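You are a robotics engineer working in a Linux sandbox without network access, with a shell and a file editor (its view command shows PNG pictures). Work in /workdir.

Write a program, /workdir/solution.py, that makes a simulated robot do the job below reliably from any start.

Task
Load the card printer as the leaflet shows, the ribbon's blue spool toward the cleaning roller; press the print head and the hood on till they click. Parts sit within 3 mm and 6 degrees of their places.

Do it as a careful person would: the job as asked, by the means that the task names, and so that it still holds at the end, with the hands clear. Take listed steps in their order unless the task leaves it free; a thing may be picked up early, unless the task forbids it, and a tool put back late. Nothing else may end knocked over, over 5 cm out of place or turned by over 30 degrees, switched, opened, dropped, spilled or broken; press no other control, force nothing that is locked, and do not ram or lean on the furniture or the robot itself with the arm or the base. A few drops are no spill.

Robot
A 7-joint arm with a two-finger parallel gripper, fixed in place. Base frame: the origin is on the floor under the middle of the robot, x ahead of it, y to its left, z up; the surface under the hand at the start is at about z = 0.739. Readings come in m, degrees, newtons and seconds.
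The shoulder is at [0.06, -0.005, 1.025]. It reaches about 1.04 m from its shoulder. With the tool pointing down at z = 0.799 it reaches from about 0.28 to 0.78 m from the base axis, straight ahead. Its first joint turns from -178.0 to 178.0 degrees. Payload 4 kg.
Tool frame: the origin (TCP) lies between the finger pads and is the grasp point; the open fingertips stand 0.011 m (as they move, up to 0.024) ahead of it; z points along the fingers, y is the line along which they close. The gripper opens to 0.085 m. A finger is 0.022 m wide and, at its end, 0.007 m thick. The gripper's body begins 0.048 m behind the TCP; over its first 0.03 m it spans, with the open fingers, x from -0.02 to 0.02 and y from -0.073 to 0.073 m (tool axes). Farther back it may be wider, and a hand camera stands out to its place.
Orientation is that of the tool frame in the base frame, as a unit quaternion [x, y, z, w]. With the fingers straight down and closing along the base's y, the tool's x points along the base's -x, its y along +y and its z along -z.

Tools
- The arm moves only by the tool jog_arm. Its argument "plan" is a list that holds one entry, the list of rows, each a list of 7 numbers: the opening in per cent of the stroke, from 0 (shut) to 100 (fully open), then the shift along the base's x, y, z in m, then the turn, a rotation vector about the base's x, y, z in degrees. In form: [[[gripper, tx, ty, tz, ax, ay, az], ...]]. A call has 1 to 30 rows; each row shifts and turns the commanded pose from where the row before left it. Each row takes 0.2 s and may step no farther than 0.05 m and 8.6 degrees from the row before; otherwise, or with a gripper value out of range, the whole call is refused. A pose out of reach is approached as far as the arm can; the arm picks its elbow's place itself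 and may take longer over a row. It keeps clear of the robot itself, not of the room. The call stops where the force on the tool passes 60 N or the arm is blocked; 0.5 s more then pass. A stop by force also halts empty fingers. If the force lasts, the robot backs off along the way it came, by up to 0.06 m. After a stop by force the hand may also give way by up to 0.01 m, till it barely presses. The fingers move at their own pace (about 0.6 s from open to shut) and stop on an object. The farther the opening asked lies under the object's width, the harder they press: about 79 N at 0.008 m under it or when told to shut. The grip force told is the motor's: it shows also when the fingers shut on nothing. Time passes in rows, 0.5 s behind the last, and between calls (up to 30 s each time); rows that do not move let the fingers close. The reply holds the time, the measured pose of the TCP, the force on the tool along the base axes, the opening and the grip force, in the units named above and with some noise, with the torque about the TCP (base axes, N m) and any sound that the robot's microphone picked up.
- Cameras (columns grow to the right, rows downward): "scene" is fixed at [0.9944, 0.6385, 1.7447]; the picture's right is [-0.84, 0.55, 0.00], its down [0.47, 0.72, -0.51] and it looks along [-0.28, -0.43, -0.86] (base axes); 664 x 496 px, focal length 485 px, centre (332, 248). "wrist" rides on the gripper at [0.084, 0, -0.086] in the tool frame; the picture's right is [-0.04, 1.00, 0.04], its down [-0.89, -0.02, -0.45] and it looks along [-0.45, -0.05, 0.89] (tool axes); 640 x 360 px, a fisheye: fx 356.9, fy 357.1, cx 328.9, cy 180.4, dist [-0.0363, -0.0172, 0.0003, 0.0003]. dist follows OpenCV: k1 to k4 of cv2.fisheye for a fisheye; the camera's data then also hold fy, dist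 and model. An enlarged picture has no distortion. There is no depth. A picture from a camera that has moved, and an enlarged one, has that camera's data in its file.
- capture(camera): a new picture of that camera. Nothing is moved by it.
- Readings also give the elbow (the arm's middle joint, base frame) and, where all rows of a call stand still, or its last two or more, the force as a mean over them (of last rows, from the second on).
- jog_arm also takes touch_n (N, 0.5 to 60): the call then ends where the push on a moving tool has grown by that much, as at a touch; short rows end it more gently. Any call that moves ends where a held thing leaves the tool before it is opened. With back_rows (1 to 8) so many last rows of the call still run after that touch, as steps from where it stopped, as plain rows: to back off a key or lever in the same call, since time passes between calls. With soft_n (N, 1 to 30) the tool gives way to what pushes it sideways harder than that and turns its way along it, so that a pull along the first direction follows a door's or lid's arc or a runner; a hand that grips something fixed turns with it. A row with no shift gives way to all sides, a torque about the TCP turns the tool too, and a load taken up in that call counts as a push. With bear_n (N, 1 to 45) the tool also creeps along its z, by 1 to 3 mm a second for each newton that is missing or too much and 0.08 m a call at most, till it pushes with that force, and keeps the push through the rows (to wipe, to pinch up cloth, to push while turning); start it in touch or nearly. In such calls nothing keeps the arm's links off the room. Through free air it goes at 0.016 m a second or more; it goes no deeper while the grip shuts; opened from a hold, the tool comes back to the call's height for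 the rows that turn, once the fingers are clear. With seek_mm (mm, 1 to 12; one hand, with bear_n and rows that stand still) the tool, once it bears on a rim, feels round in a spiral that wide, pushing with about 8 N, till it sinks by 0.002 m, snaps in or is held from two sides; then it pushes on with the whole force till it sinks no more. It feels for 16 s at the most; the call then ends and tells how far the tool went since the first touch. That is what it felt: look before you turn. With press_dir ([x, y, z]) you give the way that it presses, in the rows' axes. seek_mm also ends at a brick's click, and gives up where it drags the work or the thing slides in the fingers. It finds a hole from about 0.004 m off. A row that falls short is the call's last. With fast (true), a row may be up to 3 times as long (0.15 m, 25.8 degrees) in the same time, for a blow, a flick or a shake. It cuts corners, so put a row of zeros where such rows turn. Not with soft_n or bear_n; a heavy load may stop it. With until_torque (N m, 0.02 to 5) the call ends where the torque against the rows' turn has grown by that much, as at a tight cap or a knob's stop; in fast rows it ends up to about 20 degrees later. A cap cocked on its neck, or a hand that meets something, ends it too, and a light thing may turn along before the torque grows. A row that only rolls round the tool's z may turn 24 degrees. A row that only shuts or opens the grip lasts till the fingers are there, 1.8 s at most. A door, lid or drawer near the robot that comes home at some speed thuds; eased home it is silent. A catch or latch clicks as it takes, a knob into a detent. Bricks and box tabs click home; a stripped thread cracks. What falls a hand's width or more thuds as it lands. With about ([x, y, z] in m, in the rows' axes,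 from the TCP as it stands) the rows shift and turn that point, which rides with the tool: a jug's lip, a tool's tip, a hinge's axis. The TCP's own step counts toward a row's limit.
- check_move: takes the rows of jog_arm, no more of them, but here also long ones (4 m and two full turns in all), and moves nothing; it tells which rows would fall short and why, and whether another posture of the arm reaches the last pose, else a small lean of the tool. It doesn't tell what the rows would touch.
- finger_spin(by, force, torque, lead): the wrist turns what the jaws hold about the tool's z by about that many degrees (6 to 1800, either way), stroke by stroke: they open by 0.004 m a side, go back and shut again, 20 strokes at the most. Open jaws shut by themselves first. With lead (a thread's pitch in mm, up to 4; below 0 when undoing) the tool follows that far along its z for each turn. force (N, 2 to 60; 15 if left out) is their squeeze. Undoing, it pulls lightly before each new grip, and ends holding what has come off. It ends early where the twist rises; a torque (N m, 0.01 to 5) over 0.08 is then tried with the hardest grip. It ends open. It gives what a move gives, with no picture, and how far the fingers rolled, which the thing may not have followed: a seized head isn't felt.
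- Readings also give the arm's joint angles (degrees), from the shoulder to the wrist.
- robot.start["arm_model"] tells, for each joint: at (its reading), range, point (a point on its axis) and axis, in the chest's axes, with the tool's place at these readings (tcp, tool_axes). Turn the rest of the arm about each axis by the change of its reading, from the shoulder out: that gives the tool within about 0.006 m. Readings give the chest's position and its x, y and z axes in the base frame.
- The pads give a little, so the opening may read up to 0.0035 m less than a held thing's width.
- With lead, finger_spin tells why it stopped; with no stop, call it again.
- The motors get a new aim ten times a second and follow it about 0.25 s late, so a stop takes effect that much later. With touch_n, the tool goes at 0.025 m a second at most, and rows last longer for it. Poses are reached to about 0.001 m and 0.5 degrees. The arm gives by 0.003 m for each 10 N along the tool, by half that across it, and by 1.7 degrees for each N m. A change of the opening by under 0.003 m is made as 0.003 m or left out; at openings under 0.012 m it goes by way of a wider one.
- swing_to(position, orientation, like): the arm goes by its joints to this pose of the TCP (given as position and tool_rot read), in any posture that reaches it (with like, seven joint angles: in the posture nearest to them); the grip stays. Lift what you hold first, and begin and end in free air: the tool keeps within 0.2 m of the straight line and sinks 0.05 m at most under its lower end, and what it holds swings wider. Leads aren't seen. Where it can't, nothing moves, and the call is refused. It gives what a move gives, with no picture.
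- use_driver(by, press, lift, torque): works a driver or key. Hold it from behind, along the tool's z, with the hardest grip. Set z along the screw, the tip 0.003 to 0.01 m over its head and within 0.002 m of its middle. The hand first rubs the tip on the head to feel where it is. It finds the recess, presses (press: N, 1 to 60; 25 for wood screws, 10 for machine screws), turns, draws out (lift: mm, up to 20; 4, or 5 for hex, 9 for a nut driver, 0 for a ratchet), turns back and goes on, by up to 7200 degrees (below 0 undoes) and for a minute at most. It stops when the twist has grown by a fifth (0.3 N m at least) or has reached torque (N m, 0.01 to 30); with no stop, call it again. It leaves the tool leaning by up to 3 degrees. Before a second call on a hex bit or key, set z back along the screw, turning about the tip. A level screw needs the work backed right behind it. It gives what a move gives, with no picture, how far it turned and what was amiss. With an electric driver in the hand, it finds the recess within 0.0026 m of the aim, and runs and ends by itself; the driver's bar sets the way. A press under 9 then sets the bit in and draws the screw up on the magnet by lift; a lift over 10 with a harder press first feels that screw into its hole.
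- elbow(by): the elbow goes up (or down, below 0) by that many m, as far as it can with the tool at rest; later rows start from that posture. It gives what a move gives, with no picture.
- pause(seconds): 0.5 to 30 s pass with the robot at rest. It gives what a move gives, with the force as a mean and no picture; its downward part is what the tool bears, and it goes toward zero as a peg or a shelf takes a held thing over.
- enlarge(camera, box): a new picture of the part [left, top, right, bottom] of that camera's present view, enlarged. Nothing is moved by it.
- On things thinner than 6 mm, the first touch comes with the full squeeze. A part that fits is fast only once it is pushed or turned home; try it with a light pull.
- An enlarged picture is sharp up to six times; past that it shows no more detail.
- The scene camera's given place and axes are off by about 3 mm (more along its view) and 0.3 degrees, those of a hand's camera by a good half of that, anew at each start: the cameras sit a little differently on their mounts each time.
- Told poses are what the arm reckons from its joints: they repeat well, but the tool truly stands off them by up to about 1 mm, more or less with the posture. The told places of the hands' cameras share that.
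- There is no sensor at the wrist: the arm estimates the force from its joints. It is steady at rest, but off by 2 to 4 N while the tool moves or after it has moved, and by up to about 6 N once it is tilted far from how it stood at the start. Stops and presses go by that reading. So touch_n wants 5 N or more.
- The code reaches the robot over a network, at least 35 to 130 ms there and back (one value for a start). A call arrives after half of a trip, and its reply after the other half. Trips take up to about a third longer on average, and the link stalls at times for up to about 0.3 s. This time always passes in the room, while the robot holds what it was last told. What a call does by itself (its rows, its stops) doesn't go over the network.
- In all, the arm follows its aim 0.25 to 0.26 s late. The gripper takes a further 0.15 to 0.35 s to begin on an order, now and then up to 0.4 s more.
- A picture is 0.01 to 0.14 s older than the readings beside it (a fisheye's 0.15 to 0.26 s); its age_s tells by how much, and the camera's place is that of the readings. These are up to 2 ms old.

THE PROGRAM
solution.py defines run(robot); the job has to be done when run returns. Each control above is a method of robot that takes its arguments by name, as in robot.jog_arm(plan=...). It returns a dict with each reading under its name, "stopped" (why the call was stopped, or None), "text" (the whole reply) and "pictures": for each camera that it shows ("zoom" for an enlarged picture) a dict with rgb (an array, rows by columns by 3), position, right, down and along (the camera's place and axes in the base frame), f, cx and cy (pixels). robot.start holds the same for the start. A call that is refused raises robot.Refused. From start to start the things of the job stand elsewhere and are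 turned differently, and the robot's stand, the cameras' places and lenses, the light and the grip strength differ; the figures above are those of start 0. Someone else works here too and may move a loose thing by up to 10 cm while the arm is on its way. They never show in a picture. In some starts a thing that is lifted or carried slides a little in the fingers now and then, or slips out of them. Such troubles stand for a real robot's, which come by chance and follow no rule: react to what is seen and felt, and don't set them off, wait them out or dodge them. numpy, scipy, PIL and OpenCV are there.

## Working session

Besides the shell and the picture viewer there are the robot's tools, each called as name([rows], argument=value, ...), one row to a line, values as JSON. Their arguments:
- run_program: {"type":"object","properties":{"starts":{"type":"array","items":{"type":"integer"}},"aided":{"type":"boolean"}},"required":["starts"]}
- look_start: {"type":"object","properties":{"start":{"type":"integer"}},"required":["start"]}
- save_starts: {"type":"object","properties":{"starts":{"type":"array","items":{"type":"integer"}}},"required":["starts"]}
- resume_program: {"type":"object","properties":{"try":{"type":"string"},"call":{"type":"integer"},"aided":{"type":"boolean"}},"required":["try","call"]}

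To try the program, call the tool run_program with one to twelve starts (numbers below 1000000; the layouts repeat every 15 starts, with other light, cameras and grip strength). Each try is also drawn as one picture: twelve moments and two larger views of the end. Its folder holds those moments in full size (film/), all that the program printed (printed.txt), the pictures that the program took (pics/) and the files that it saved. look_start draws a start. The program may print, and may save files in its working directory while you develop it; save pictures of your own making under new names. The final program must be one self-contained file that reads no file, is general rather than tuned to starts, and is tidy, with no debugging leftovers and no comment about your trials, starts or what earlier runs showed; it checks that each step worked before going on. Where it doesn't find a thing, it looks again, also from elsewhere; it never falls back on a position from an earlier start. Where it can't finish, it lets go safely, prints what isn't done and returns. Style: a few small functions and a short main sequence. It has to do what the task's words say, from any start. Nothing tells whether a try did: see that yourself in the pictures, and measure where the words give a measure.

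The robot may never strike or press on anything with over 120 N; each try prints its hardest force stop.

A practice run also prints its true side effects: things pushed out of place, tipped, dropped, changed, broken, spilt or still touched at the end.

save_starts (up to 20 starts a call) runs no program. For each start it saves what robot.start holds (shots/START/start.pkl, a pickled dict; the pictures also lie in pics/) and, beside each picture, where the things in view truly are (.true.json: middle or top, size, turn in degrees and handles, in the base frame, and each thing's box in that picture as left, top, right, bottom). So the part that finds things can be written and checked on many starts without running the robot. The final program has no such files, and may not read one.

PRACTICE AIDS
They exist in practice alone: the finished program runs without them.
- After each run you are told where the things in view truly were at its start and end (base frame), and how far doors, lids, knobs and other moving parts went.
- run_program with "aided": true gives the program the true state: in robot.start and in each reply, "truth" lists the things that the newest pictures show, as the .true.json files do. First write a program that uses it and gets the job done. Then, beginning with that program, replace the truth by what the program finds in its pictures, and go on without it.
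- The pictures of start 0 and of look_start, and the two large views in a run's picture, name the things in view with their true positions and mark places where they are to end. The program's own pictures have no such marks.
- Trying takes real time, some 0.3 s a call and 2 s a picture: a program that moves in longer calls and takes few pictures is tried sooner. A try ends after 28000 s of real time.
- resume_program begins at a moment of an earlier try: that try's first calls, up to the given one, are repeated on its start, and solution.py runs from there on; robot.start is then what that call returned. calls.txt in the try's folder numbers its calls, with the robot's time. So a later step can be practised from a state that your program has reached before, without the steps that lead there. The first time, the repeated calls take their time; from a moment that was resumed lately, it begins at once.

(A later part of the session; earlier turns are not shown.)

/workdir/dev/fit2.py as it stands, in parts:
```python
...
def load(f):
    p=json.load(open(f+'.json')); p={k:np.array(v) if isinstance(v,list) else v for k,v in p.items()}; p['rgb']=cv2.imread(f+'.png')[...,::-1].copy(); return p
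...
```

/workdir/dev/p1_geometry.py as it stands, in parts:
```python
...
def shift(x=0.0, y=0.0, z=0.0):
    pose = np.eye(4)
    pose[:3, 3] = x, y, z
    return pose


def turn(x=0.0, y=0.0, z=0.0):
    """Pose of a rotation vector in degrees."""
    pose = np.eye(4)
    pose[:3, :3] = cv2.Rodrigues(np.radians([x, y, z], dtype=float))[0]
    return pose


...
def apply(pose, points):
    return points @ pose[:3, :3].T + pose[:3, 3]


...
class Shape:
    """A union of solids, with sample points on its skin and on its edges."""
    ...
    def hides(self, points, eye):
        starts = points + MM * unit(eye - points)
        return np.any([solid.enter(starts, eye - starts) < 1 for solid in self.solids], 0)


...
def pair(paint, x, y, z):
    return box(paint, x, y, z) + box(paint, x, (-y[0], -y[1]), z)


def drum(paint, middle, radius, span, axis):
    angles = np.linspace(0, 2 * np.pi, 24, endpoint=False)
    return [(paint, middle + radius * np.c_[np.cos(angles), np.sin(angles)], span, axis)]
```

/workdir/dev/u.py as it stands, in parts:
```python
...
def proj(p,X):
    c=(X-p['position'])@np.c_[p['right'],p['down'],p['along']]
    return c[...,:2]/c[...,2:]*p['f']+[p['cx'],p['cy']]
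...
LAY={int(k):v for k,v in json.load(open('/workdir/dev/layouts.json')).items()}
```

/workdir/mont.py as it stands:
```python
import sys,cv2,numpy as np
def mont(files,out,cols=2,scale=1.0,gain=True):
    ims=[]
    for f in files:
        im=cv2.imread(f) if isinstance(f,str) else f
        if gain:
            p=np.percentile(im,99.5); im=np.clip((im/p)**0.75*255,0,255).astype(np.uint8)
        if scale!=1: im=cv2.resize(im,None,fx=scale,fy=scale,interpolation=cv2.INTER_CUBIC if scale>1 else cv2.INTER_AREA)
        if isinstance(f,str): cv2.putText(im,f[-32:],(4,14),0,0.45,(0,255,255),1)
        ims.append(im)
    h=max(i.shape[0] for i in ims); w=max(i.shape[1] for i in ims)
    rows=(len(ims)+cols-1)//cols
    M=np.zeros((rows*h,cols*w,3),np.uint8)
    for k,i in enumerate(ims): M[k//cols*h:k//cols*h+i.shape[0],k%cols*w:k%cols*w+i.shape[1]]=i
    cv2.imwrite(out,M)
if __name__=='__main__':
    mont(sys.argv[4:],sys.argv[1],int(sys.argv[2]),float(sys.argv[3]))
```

View /tmp/a.png

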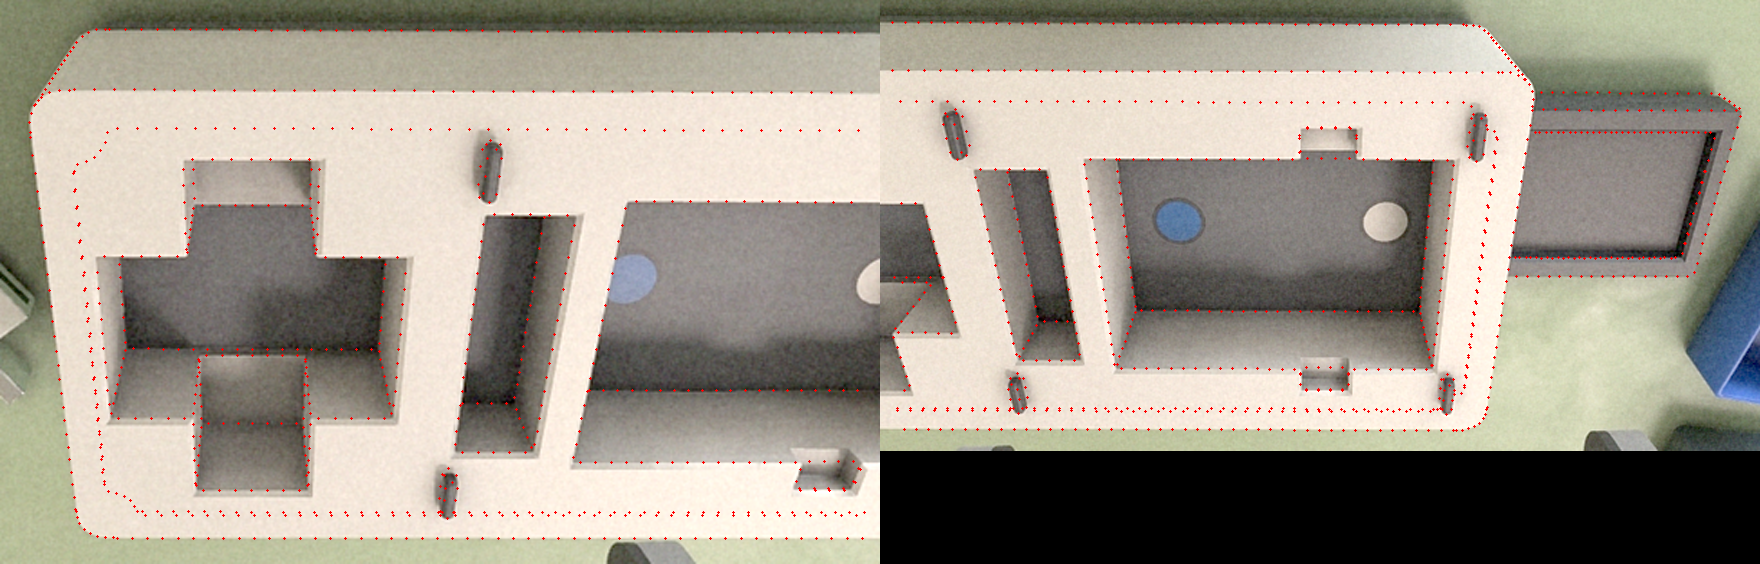

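View /tmp/b.png

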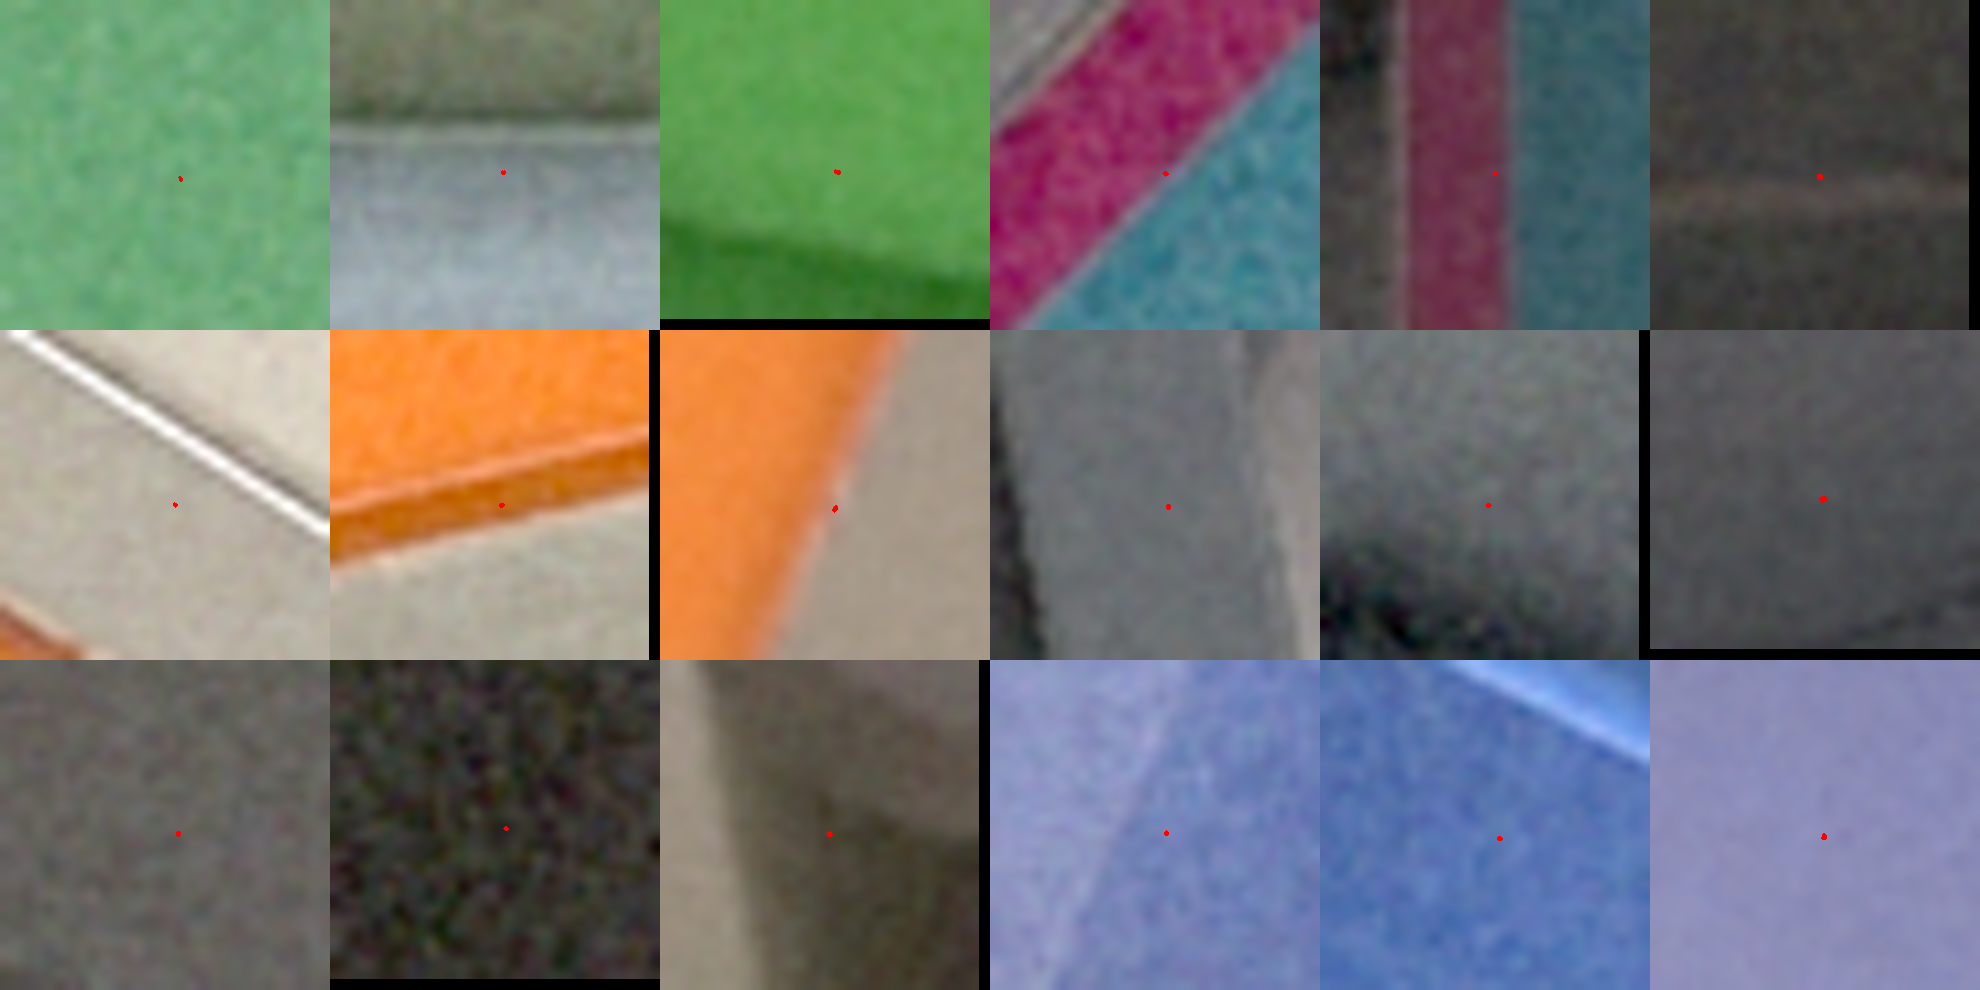

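```bash
cd /workdir/dev; sed -i 's#\[0\]/413#[0]/.413#' fit2.py; python3 fit2.py
```

```text
cleaning roller
res 0.5008214268018492 X=11.70(0.07) Y=39.65(0.07) z0=24.92(0.23) z1=28.26(0.17) leg=36.07(0.14) tx=6.09(0.09) ty=15.63(0.10) H=49.73(0.22) rc=11.79(0.63) rr=9.63(0.31)
ribbon cassette
res 0.4203682243824005 X=61.69(0.15) Y=43.48(0.07) w=40.59(0.06) h=31.18(0.24) b0=-15.63(0.27) b1=-2.57(0.20) bz0=29.95(0.37) bz1=41.92(0.39) t0=-15.79(0.23) t1=-2.96(0.21) ty=16.63(0.15) H=65.30(0.30) ax=-39.99(0.18) az=21.07(0.28) ar=18.59(0.13) ar2=20.03(0.16) ay=29.90(0.07) cx=44.77(0.18) cz=21.15(0.24) cr=10.53(0.10) cr2=11.90(0.13) rz=3.69(0.26) r0=-13.55(0.38) r1=1.94(0.17) r2=23.02(0.20)
sign 1
sign 1
print head
res 0.2624194473028183 X=8.21(0.17) Y=54.84(0.17) z0=23.87(0.13) z1=32.66(0.14) bx=7.75(0.25) by=31.69(0.12) tx=5.60(0.28) ty=14.87(0.12) H=54.55(0.21)
printer hood
res 0.43933913111686707 X=90.30(0.12) Y=65.56(0.11) h=31.75(0.24) tx=29.39(0.22) ty=8.07(0.18) H=56.69(0.31)
card weight
res 0.4597537349909544 X=42.20(0.10) Y=26.42(0.07) h=3.88(0.25) r=10.93(0.09) H=25.34(0.36)
card catcher
res 0.8791501112282276 X=45.44(0.10) Y=29.05(0.08) x=43.34(0.10) y=28.66(0.08) h=4.59(0.53) H=36.20(0.18)
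```

View /tmp/b.png

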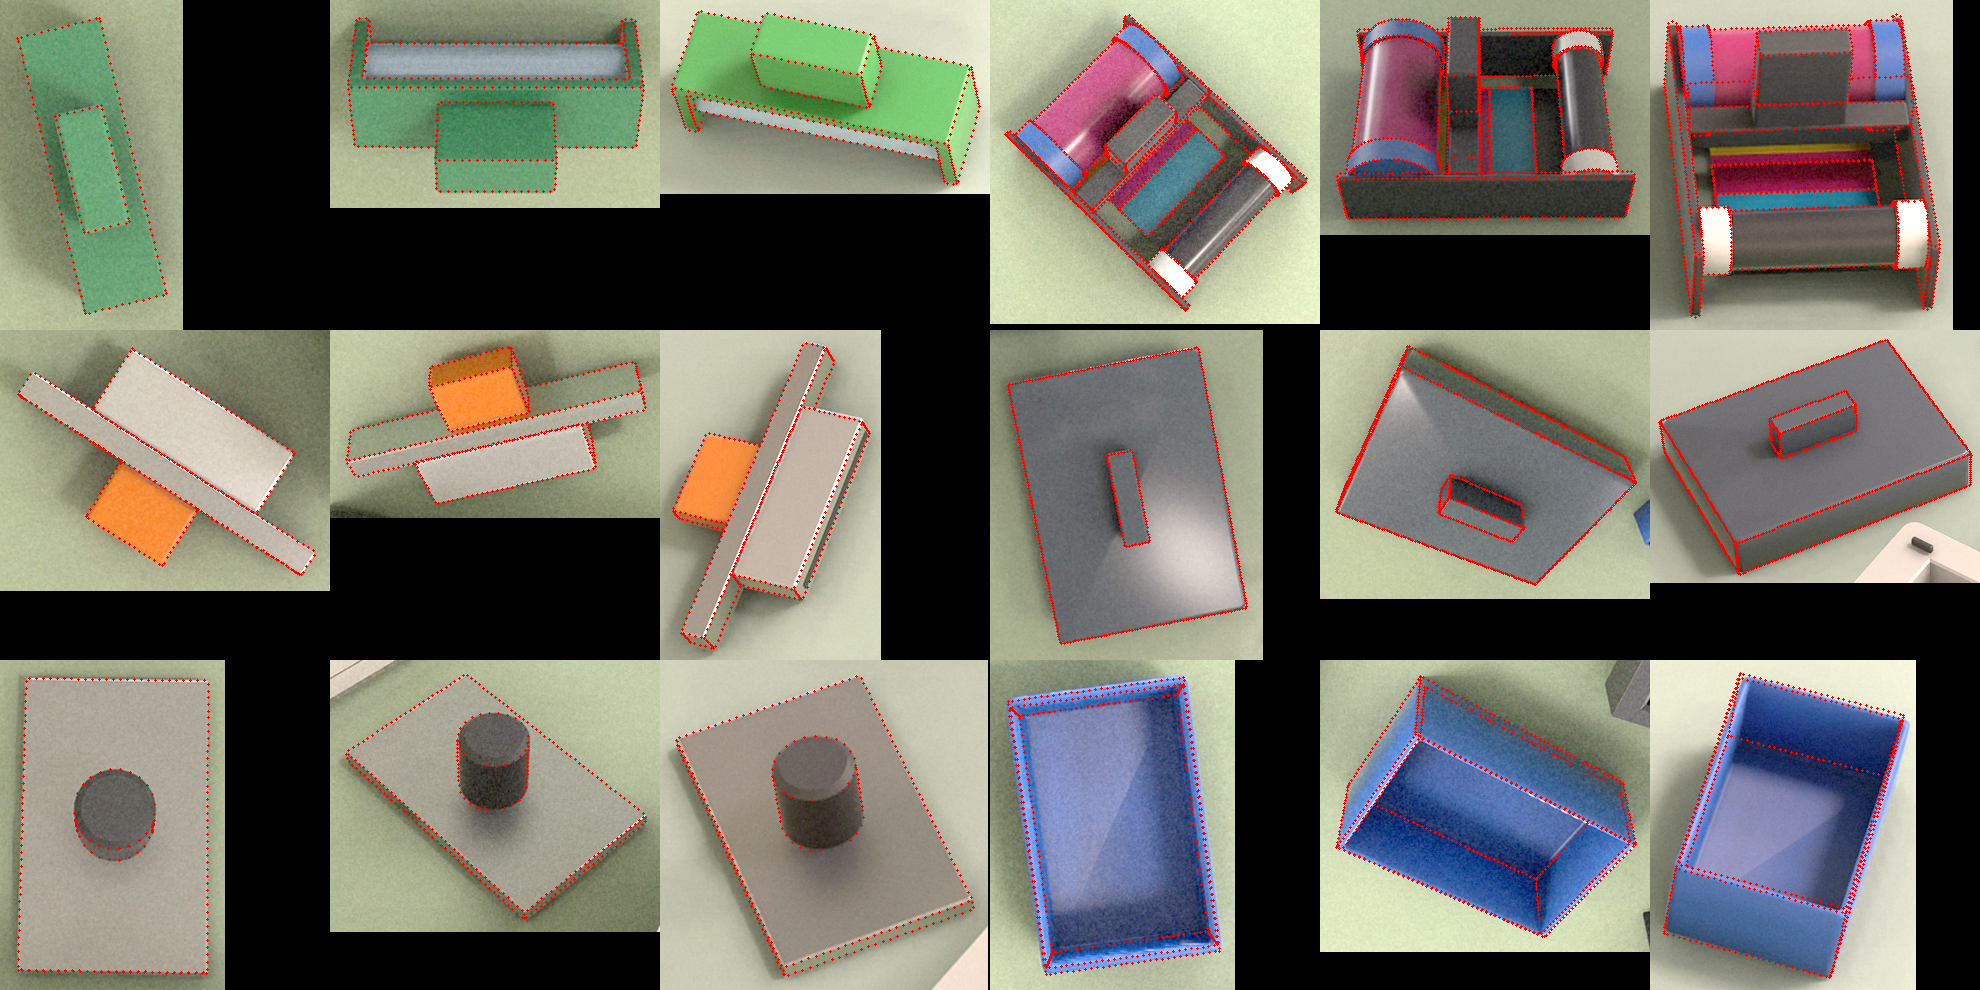

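```bash
cd /workdir/dev; cat > p0_head.py <<'E'
"""Load the card printer: roller, ribbon, print head, hood, cards, weight and catcher, in that order.

Each thing is described by a few boxes and drums. These are found in the pictures by colour, fitted
to the pictures' edges, and used to plan grips and paths that touch nothing else.
"""
from dataclasses import dataclass
from functools import lru_cache
from itertools import product

import cv2
import numpy as np
from numpy.linalg import inv, norm
from scipy.spatial.transform import Rotation

MM = 0.001
HAIR = 0.2 * MM
UP = np.array([0.0, 0.0, 1.0])


E
cat > p2_things.py <<'E'
# ---------------------------------------------------------------- the things, in mm at nominal size

TABLE, WHITE, DARK, GREEN, BLUE, PINK, CYAN, ORANGE, METAL, SLATE, BROWN = range(11)


def printer_pieces():
    """The printer, with x from the card hopper to the output tray."""
    stations = (-196.5, -192.8, -167.5, -131.5, -106.2, -86, -61, -48, 25, 44, 77, 90.5)
    openings = (0, 27.5, 56, 27.5, 0, 40.5, 0, 44.5, 55.5, 44.5, 0)
    deck = sum((pair(WHITE, x, (half, 65), (24, 86.5)) for *x, half in zip(stations, stations[1:], openings)), [])
    shell = (pair(WHITE, (-196.5, 90.5), (65, 75), (24, 88))
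             + box(WHITE, (-206.5, -196.5), 65, (24, 88)) + box(WHITE, (90.5, 100.5), 65, (24, 88))
             + sum((drum(WHITE, corner, 10, (24, 88), 2) for corner in product((-196.5, 90.5), (-65, 65))), []))
    floors = (box(DARK, (-192.8, -106.2), 27.5, (24, 46)) + pair(WHITE, (-167.5, -131.5), (27.5, 56), (24, 50))
              + box(DARK, (-86, -61), 40.5, (24, 60))
              + box(DARK, (-48, 77), 44.5, (24, 46)) + pair(WHITE, (25, 44), (44.5, 55.5), (24, 79)))
    pins = pair(DARK, (-89, -85.3), (47, 61.7), (86.5, 93.5)) + pair(DARK, (81.3, 85), (47, 61.7), (86.5, 93.5))
    tray = (pair(DARK, (97, 206.5), (30.5, 40), (0, 23)) + box(DARK, (97, 106), 30.5, (0, 23))
            + box(DARK, (199, 206.5), 30.5, (0, 23)) + box(DARK, (106, 199), 30.5, (0, 14)))
    return deck + shell + floors + pins + tray


def spool(ribbon, hub, x, radius):
    return (drum(ribbon, (21, x), radius - 1.4, (-30, 30), 1)
            + drum(hub, (21, x), radius, (30, 40.6), 1) + drum(hub, (21, x), radius, (-40.6, -30), 1))


PIECES = {
    "printer": printer_pieces(),
    "leaflet": [(WHITE, [(-90, 0), (90, 0), (83, 248)], (-196, 196), 0)],
    "head rest": box(BROWN, 24.7, 44.7, (0, 18)),
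    "cleaning roller": (box(GREEN, 11.7, 39.7, (25, 28)) + pair(GREEN, 11.7, (36.1, 39.7), (0, 25))
                        + box(GREEN, 6, 15.7, (28, 49.6)) + drum(METAL, (12, 0), 9.8, (-36.1, 36.1), 1)),
    "ribbon cassette": (pair(DARK, 61.7, (40.6, 43.6), (0, 31.4)) + box(DARK, (-15.4, -2.6), 40.6, (30, 42))
                        + box(DARK, (-15.4, -2.6), 16.6, (42, 65.4))
                        + spool(PINK, BLUE, -40, 20) + spool(DARK, WHITE, 45, 12)
                        + box(PINK, (-19, 2), 30, (3.2, 3.7)) + box(CYAN, (2, 23), 30, (3.2, 3.7))),
    "print head": box(METAL, 7.7, 31.7, (0, 24)) + box(METAL, 8.7, 54.8, (24, 32.8)) + box(ORANGE, 5.7, 14.8, (32.8, 54.6)),
    "hood": box(SLATE, 90.4, 65.5, (0, 31.7)) + box(SLATE, 29.5, 7.8, (31.7, 57.3)),
    "card stack": box(WHITE, 42.6, 26.8, (0, 37.8)),
    "card weight": box(METAL, 42.2, 26.5, (0, 3.9)) + drum(DARK, (0, 0), 11, (3.9, 26), 2),
    "card catcher": (pair(BLUE, 45.7, (27.5, 29.7), (0, 35.8)) + box(BLUE, (43.5, 45.7), 27.5, (0, 35.8))
                     + box(BLUE, (-45.7, -43.5), 27.5, (0, 35.8)) + box(BLUE, 43.5, 27.5, (0, 3))),
}


E
cat > col.py <<'E'
from u import *
for f in ('p0_head','p1_geometry','p2_things'): exec(open(f+'.py').read())
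import glob
NAME={'printer':'card printer','leaflet':'card printer leaflet','head rest':'print head rest','hood':'printer hood','card stack':'blank card stack'}
HT={'printer':95,'leaflet':248,'head rest':18,'cleaning roller':50,'ribbon cassette':66,'print head':55,'hood':58,'card stack':38,'card weight':28,'card catcher':36}
def truepose(s,n,scaled=True,t=None):
    L=LAY[s%15]; t=t or L.get(NAME.get(n,n))
    if t is None: return None
    k=t['size'][0]/.392 if n=='leaflet' else L['card printer']['size'][0]/.413
    return shift(*t['centre'])@turn(z=t['yaw'])@turn(y=-t['tilt'])@shift(z=-HT[n]*k/2e3)@np.diag([k,k,k,1] if scaled else [1,1,1,1])
if __name__=='__main__':
    S={n:Shape(p,1,.003 if n not in('printer','leaflet') else .007) for n,p in PIECES.items()}
    st,log=pickle.load(open('../runs/005_start6/log.pkl','rb'))
    print([tuple(np.percentile(l['pic']['rgb'].reshape(-1,3),95,axis=0).astype(int).tolist()) for l in log[::3]])
    rows=[];ims=[]
    for f in sorted(glob.glob('../shots/*/start.pkl')):
        s=int(f.split('/')[2]); p=pickle.load(open(f,'rb'))['pictures']['scene']; im=cv2.GaussianBlur(p['rgb'].astype(np.float32),(0,0),.8)
        d={}
        P={n:truepose(s,n) for n in S}; vis=p['rgb'][...,::-1].copy()
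        for n,sh in S.items():
            T=P[n]
            if T is None: continue
            e=apply(inv(T),p['position']); ok=~sh.hides(sh.skin,e)&((sh.normals@T[2,:3])>.7*(n!='leaflet'))
            if n!='printer': ok&=~S['printer'].hides(apply(inv(P['printer'])@T,sh.skin),apply(inv(P['printer']),p['position']))
            uv=proj(p,apply(T,sh.skin)).astype(int); ok&=(uv>0).all(1)&(uv<[663,495]).all(1)
            for k in set(sh.paints[ok]):
                m=ok&(sh.paints==k)
                if m.sum()>15: d[n,k]=np.median(im[uv[m,1],uv[m,0]],0)
            if n=='leaflet':
                for q in proj(p,apply(T,sh.edges[:,0])).astype(int): cv2.circle(vis,tuple(q),0,(0,0,255),-1)
                if s in(4,9,11): ims.append(vis[:300,300:])
        g=np.array(list(product(np.arange(.4,.9,.02),np.arange(-.4,.5,.02),[.74]))); uv=proj(p,g).astype(int); uv=uv[(uv>0).all(1)&(uv<[663,495]).all(1)]
        d['table',0]=np.median(im[uv[:,1],uv[:,0]],0); rows.append(d)
    for ref in (('table',0),('printer',1)):
        print(ref,np.min([d[ref] for d in rows],0),np.max([d[ref] for d in rows],0))
        for key in sorted({k for d in rows for k in d},key=lambda k:k[1]):
            c=np.array([d[key]/d[ref] for d in rows if key in d]); t=c.sum(1)+.15
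            F=np.c_[np.log(t/3.15),(c[:,0]-c[:,1])/t,(c[:,2]-c[:,1])/t]
            print('  ',key[0].ljust(16),key[1],len(c),F.mean(0).round(2),F.std(0).round(3))
    mont(ims,'/tmp/a.png',3,1.5)
E
python3 col.py
```

```text
[(152, 138, 120), (163, 154, 124), (141, 129, 117), (155, 142, 129), (156, 143, 129), (149, 137, 124), (90, 96, 67), (143, 131, 117), (109, 117, 88), (138, 137, 104), (161, 147, 130)]
('table', 0) [64.8488 70.4088 56.5404] [119.596  128.0974 110.4585]
   table            0 40 [0. 0. 0.] [0. 0. 0.]
   card stack       1 40 [0.47 0.04 0.04] [0.128 0.008 0.013]
   printer          1 40 [0.37 0.04 0.04] [0.106 0.008 0.012]
   leaflet          1 32 [0.34 0.04 0.03] [0.102 0.009 0.012]
   ribbon cassette  2 40 [-0.78  0.02  0.07] [0.157 0.025 0.026]
   card weight      2 40 [-0.75  0.03  0.04] [0.269 0.013 0.023]
   printer          2 40 [-0.86  0.03  0.06] [0.113 0.008 0.013]
   cleaning roller  3 40 [-0.57 -0.18 -0.11] [0.224 0.078 0.064]
   card catcher     4 40 [-0.7  -0.09  0.29] [0.216 0.041 0.076]
   ribbon cassette  4 40 [-0.29 -0.01  0.24] [0.208 0.054 0.071]
   ribbon cassette  5 40 [-0.42  0.28  0.19] [0.263 0.088 0.057]
   ribbon cassette  6 31 [-0.8  -0.14  0.15] [0.268 0.116 0.043]
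   print head       7 40 [-0.26  0.24 -0.11] [0.189 0.087 0.068]
   card weight      8 40 [-0.22  0.03  0.03] [0.168 0.01  0.013]
   print head       8 40 [-0.03  0.05  0.02] [0.176 0.031 0.023]
   hood             9 40 [-0.59  0.    0.1 ] [0.153 0.008 0.016]
   head rest        10 29 [-0.28  0.13 -0.06] [0.164 0.036 0.034]
('printer', 1) [98.9564 94.7556 84.9817] [154.5381 147.6669 139.6272]
   table            0 40 [-0.36 -0.04 -0.04] [0.102 0.008 0.012]
   card stack       1 40 [0.1 0.  0. ] [0.15  0.003 0.007]
   printer          1 40 [0. 0. 0.] [0. 0. 0.]
   leaflet          1 32 [-0.04  0.   -0.  ] [0.084 0.004 0.006]
   ribbon cassette  2 40 [-1.12 -0.02  0.03] [0.157 0.024 0.025]
   card weight      2 40 [-1.09 -0.01  0.  ] [0.26  0.014 0.022]
   printer          2 40 [-1.2  -0.01  0.02] [0.084 0.007 0.007]
   cleaning roller  3 40 [-0.91 -0.21 -0.15] [0.233 0.073 0.06 ]
   card catcher     4 40 [-1.05 -0.12  0.24] [0.211 0.037 0.073]
   ribbon cassette  4 40 [-0.65 -0.04  0.2 ] [0.171 0.051 0.065]
   ribbon cassette  5 40 [-0.79  0.25  0.16] [0.248 0.09  0.056]
   ribbon cassette  6 31 [-1.13 -0.17  0.1 ] [0.26  0.109 0.037]
   print head       7 40 [-0.63  0.19 -0.13] [0.182 0.084 0.063]
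   card weight      8 40 [-0.58 -0.01 -0.01] [0.135 0.008 0.009]
   print head       8 40 [-0.4   0.   -0.02] [0.147 0.028 0.018]
   hood             9 40 [-0.94 -0.04  0.06] [0.139 0.007 0.009]
   head rest        10 29 [-0.63  0.08 -0.1 ] [0.141 0.034 0.03 ]
```

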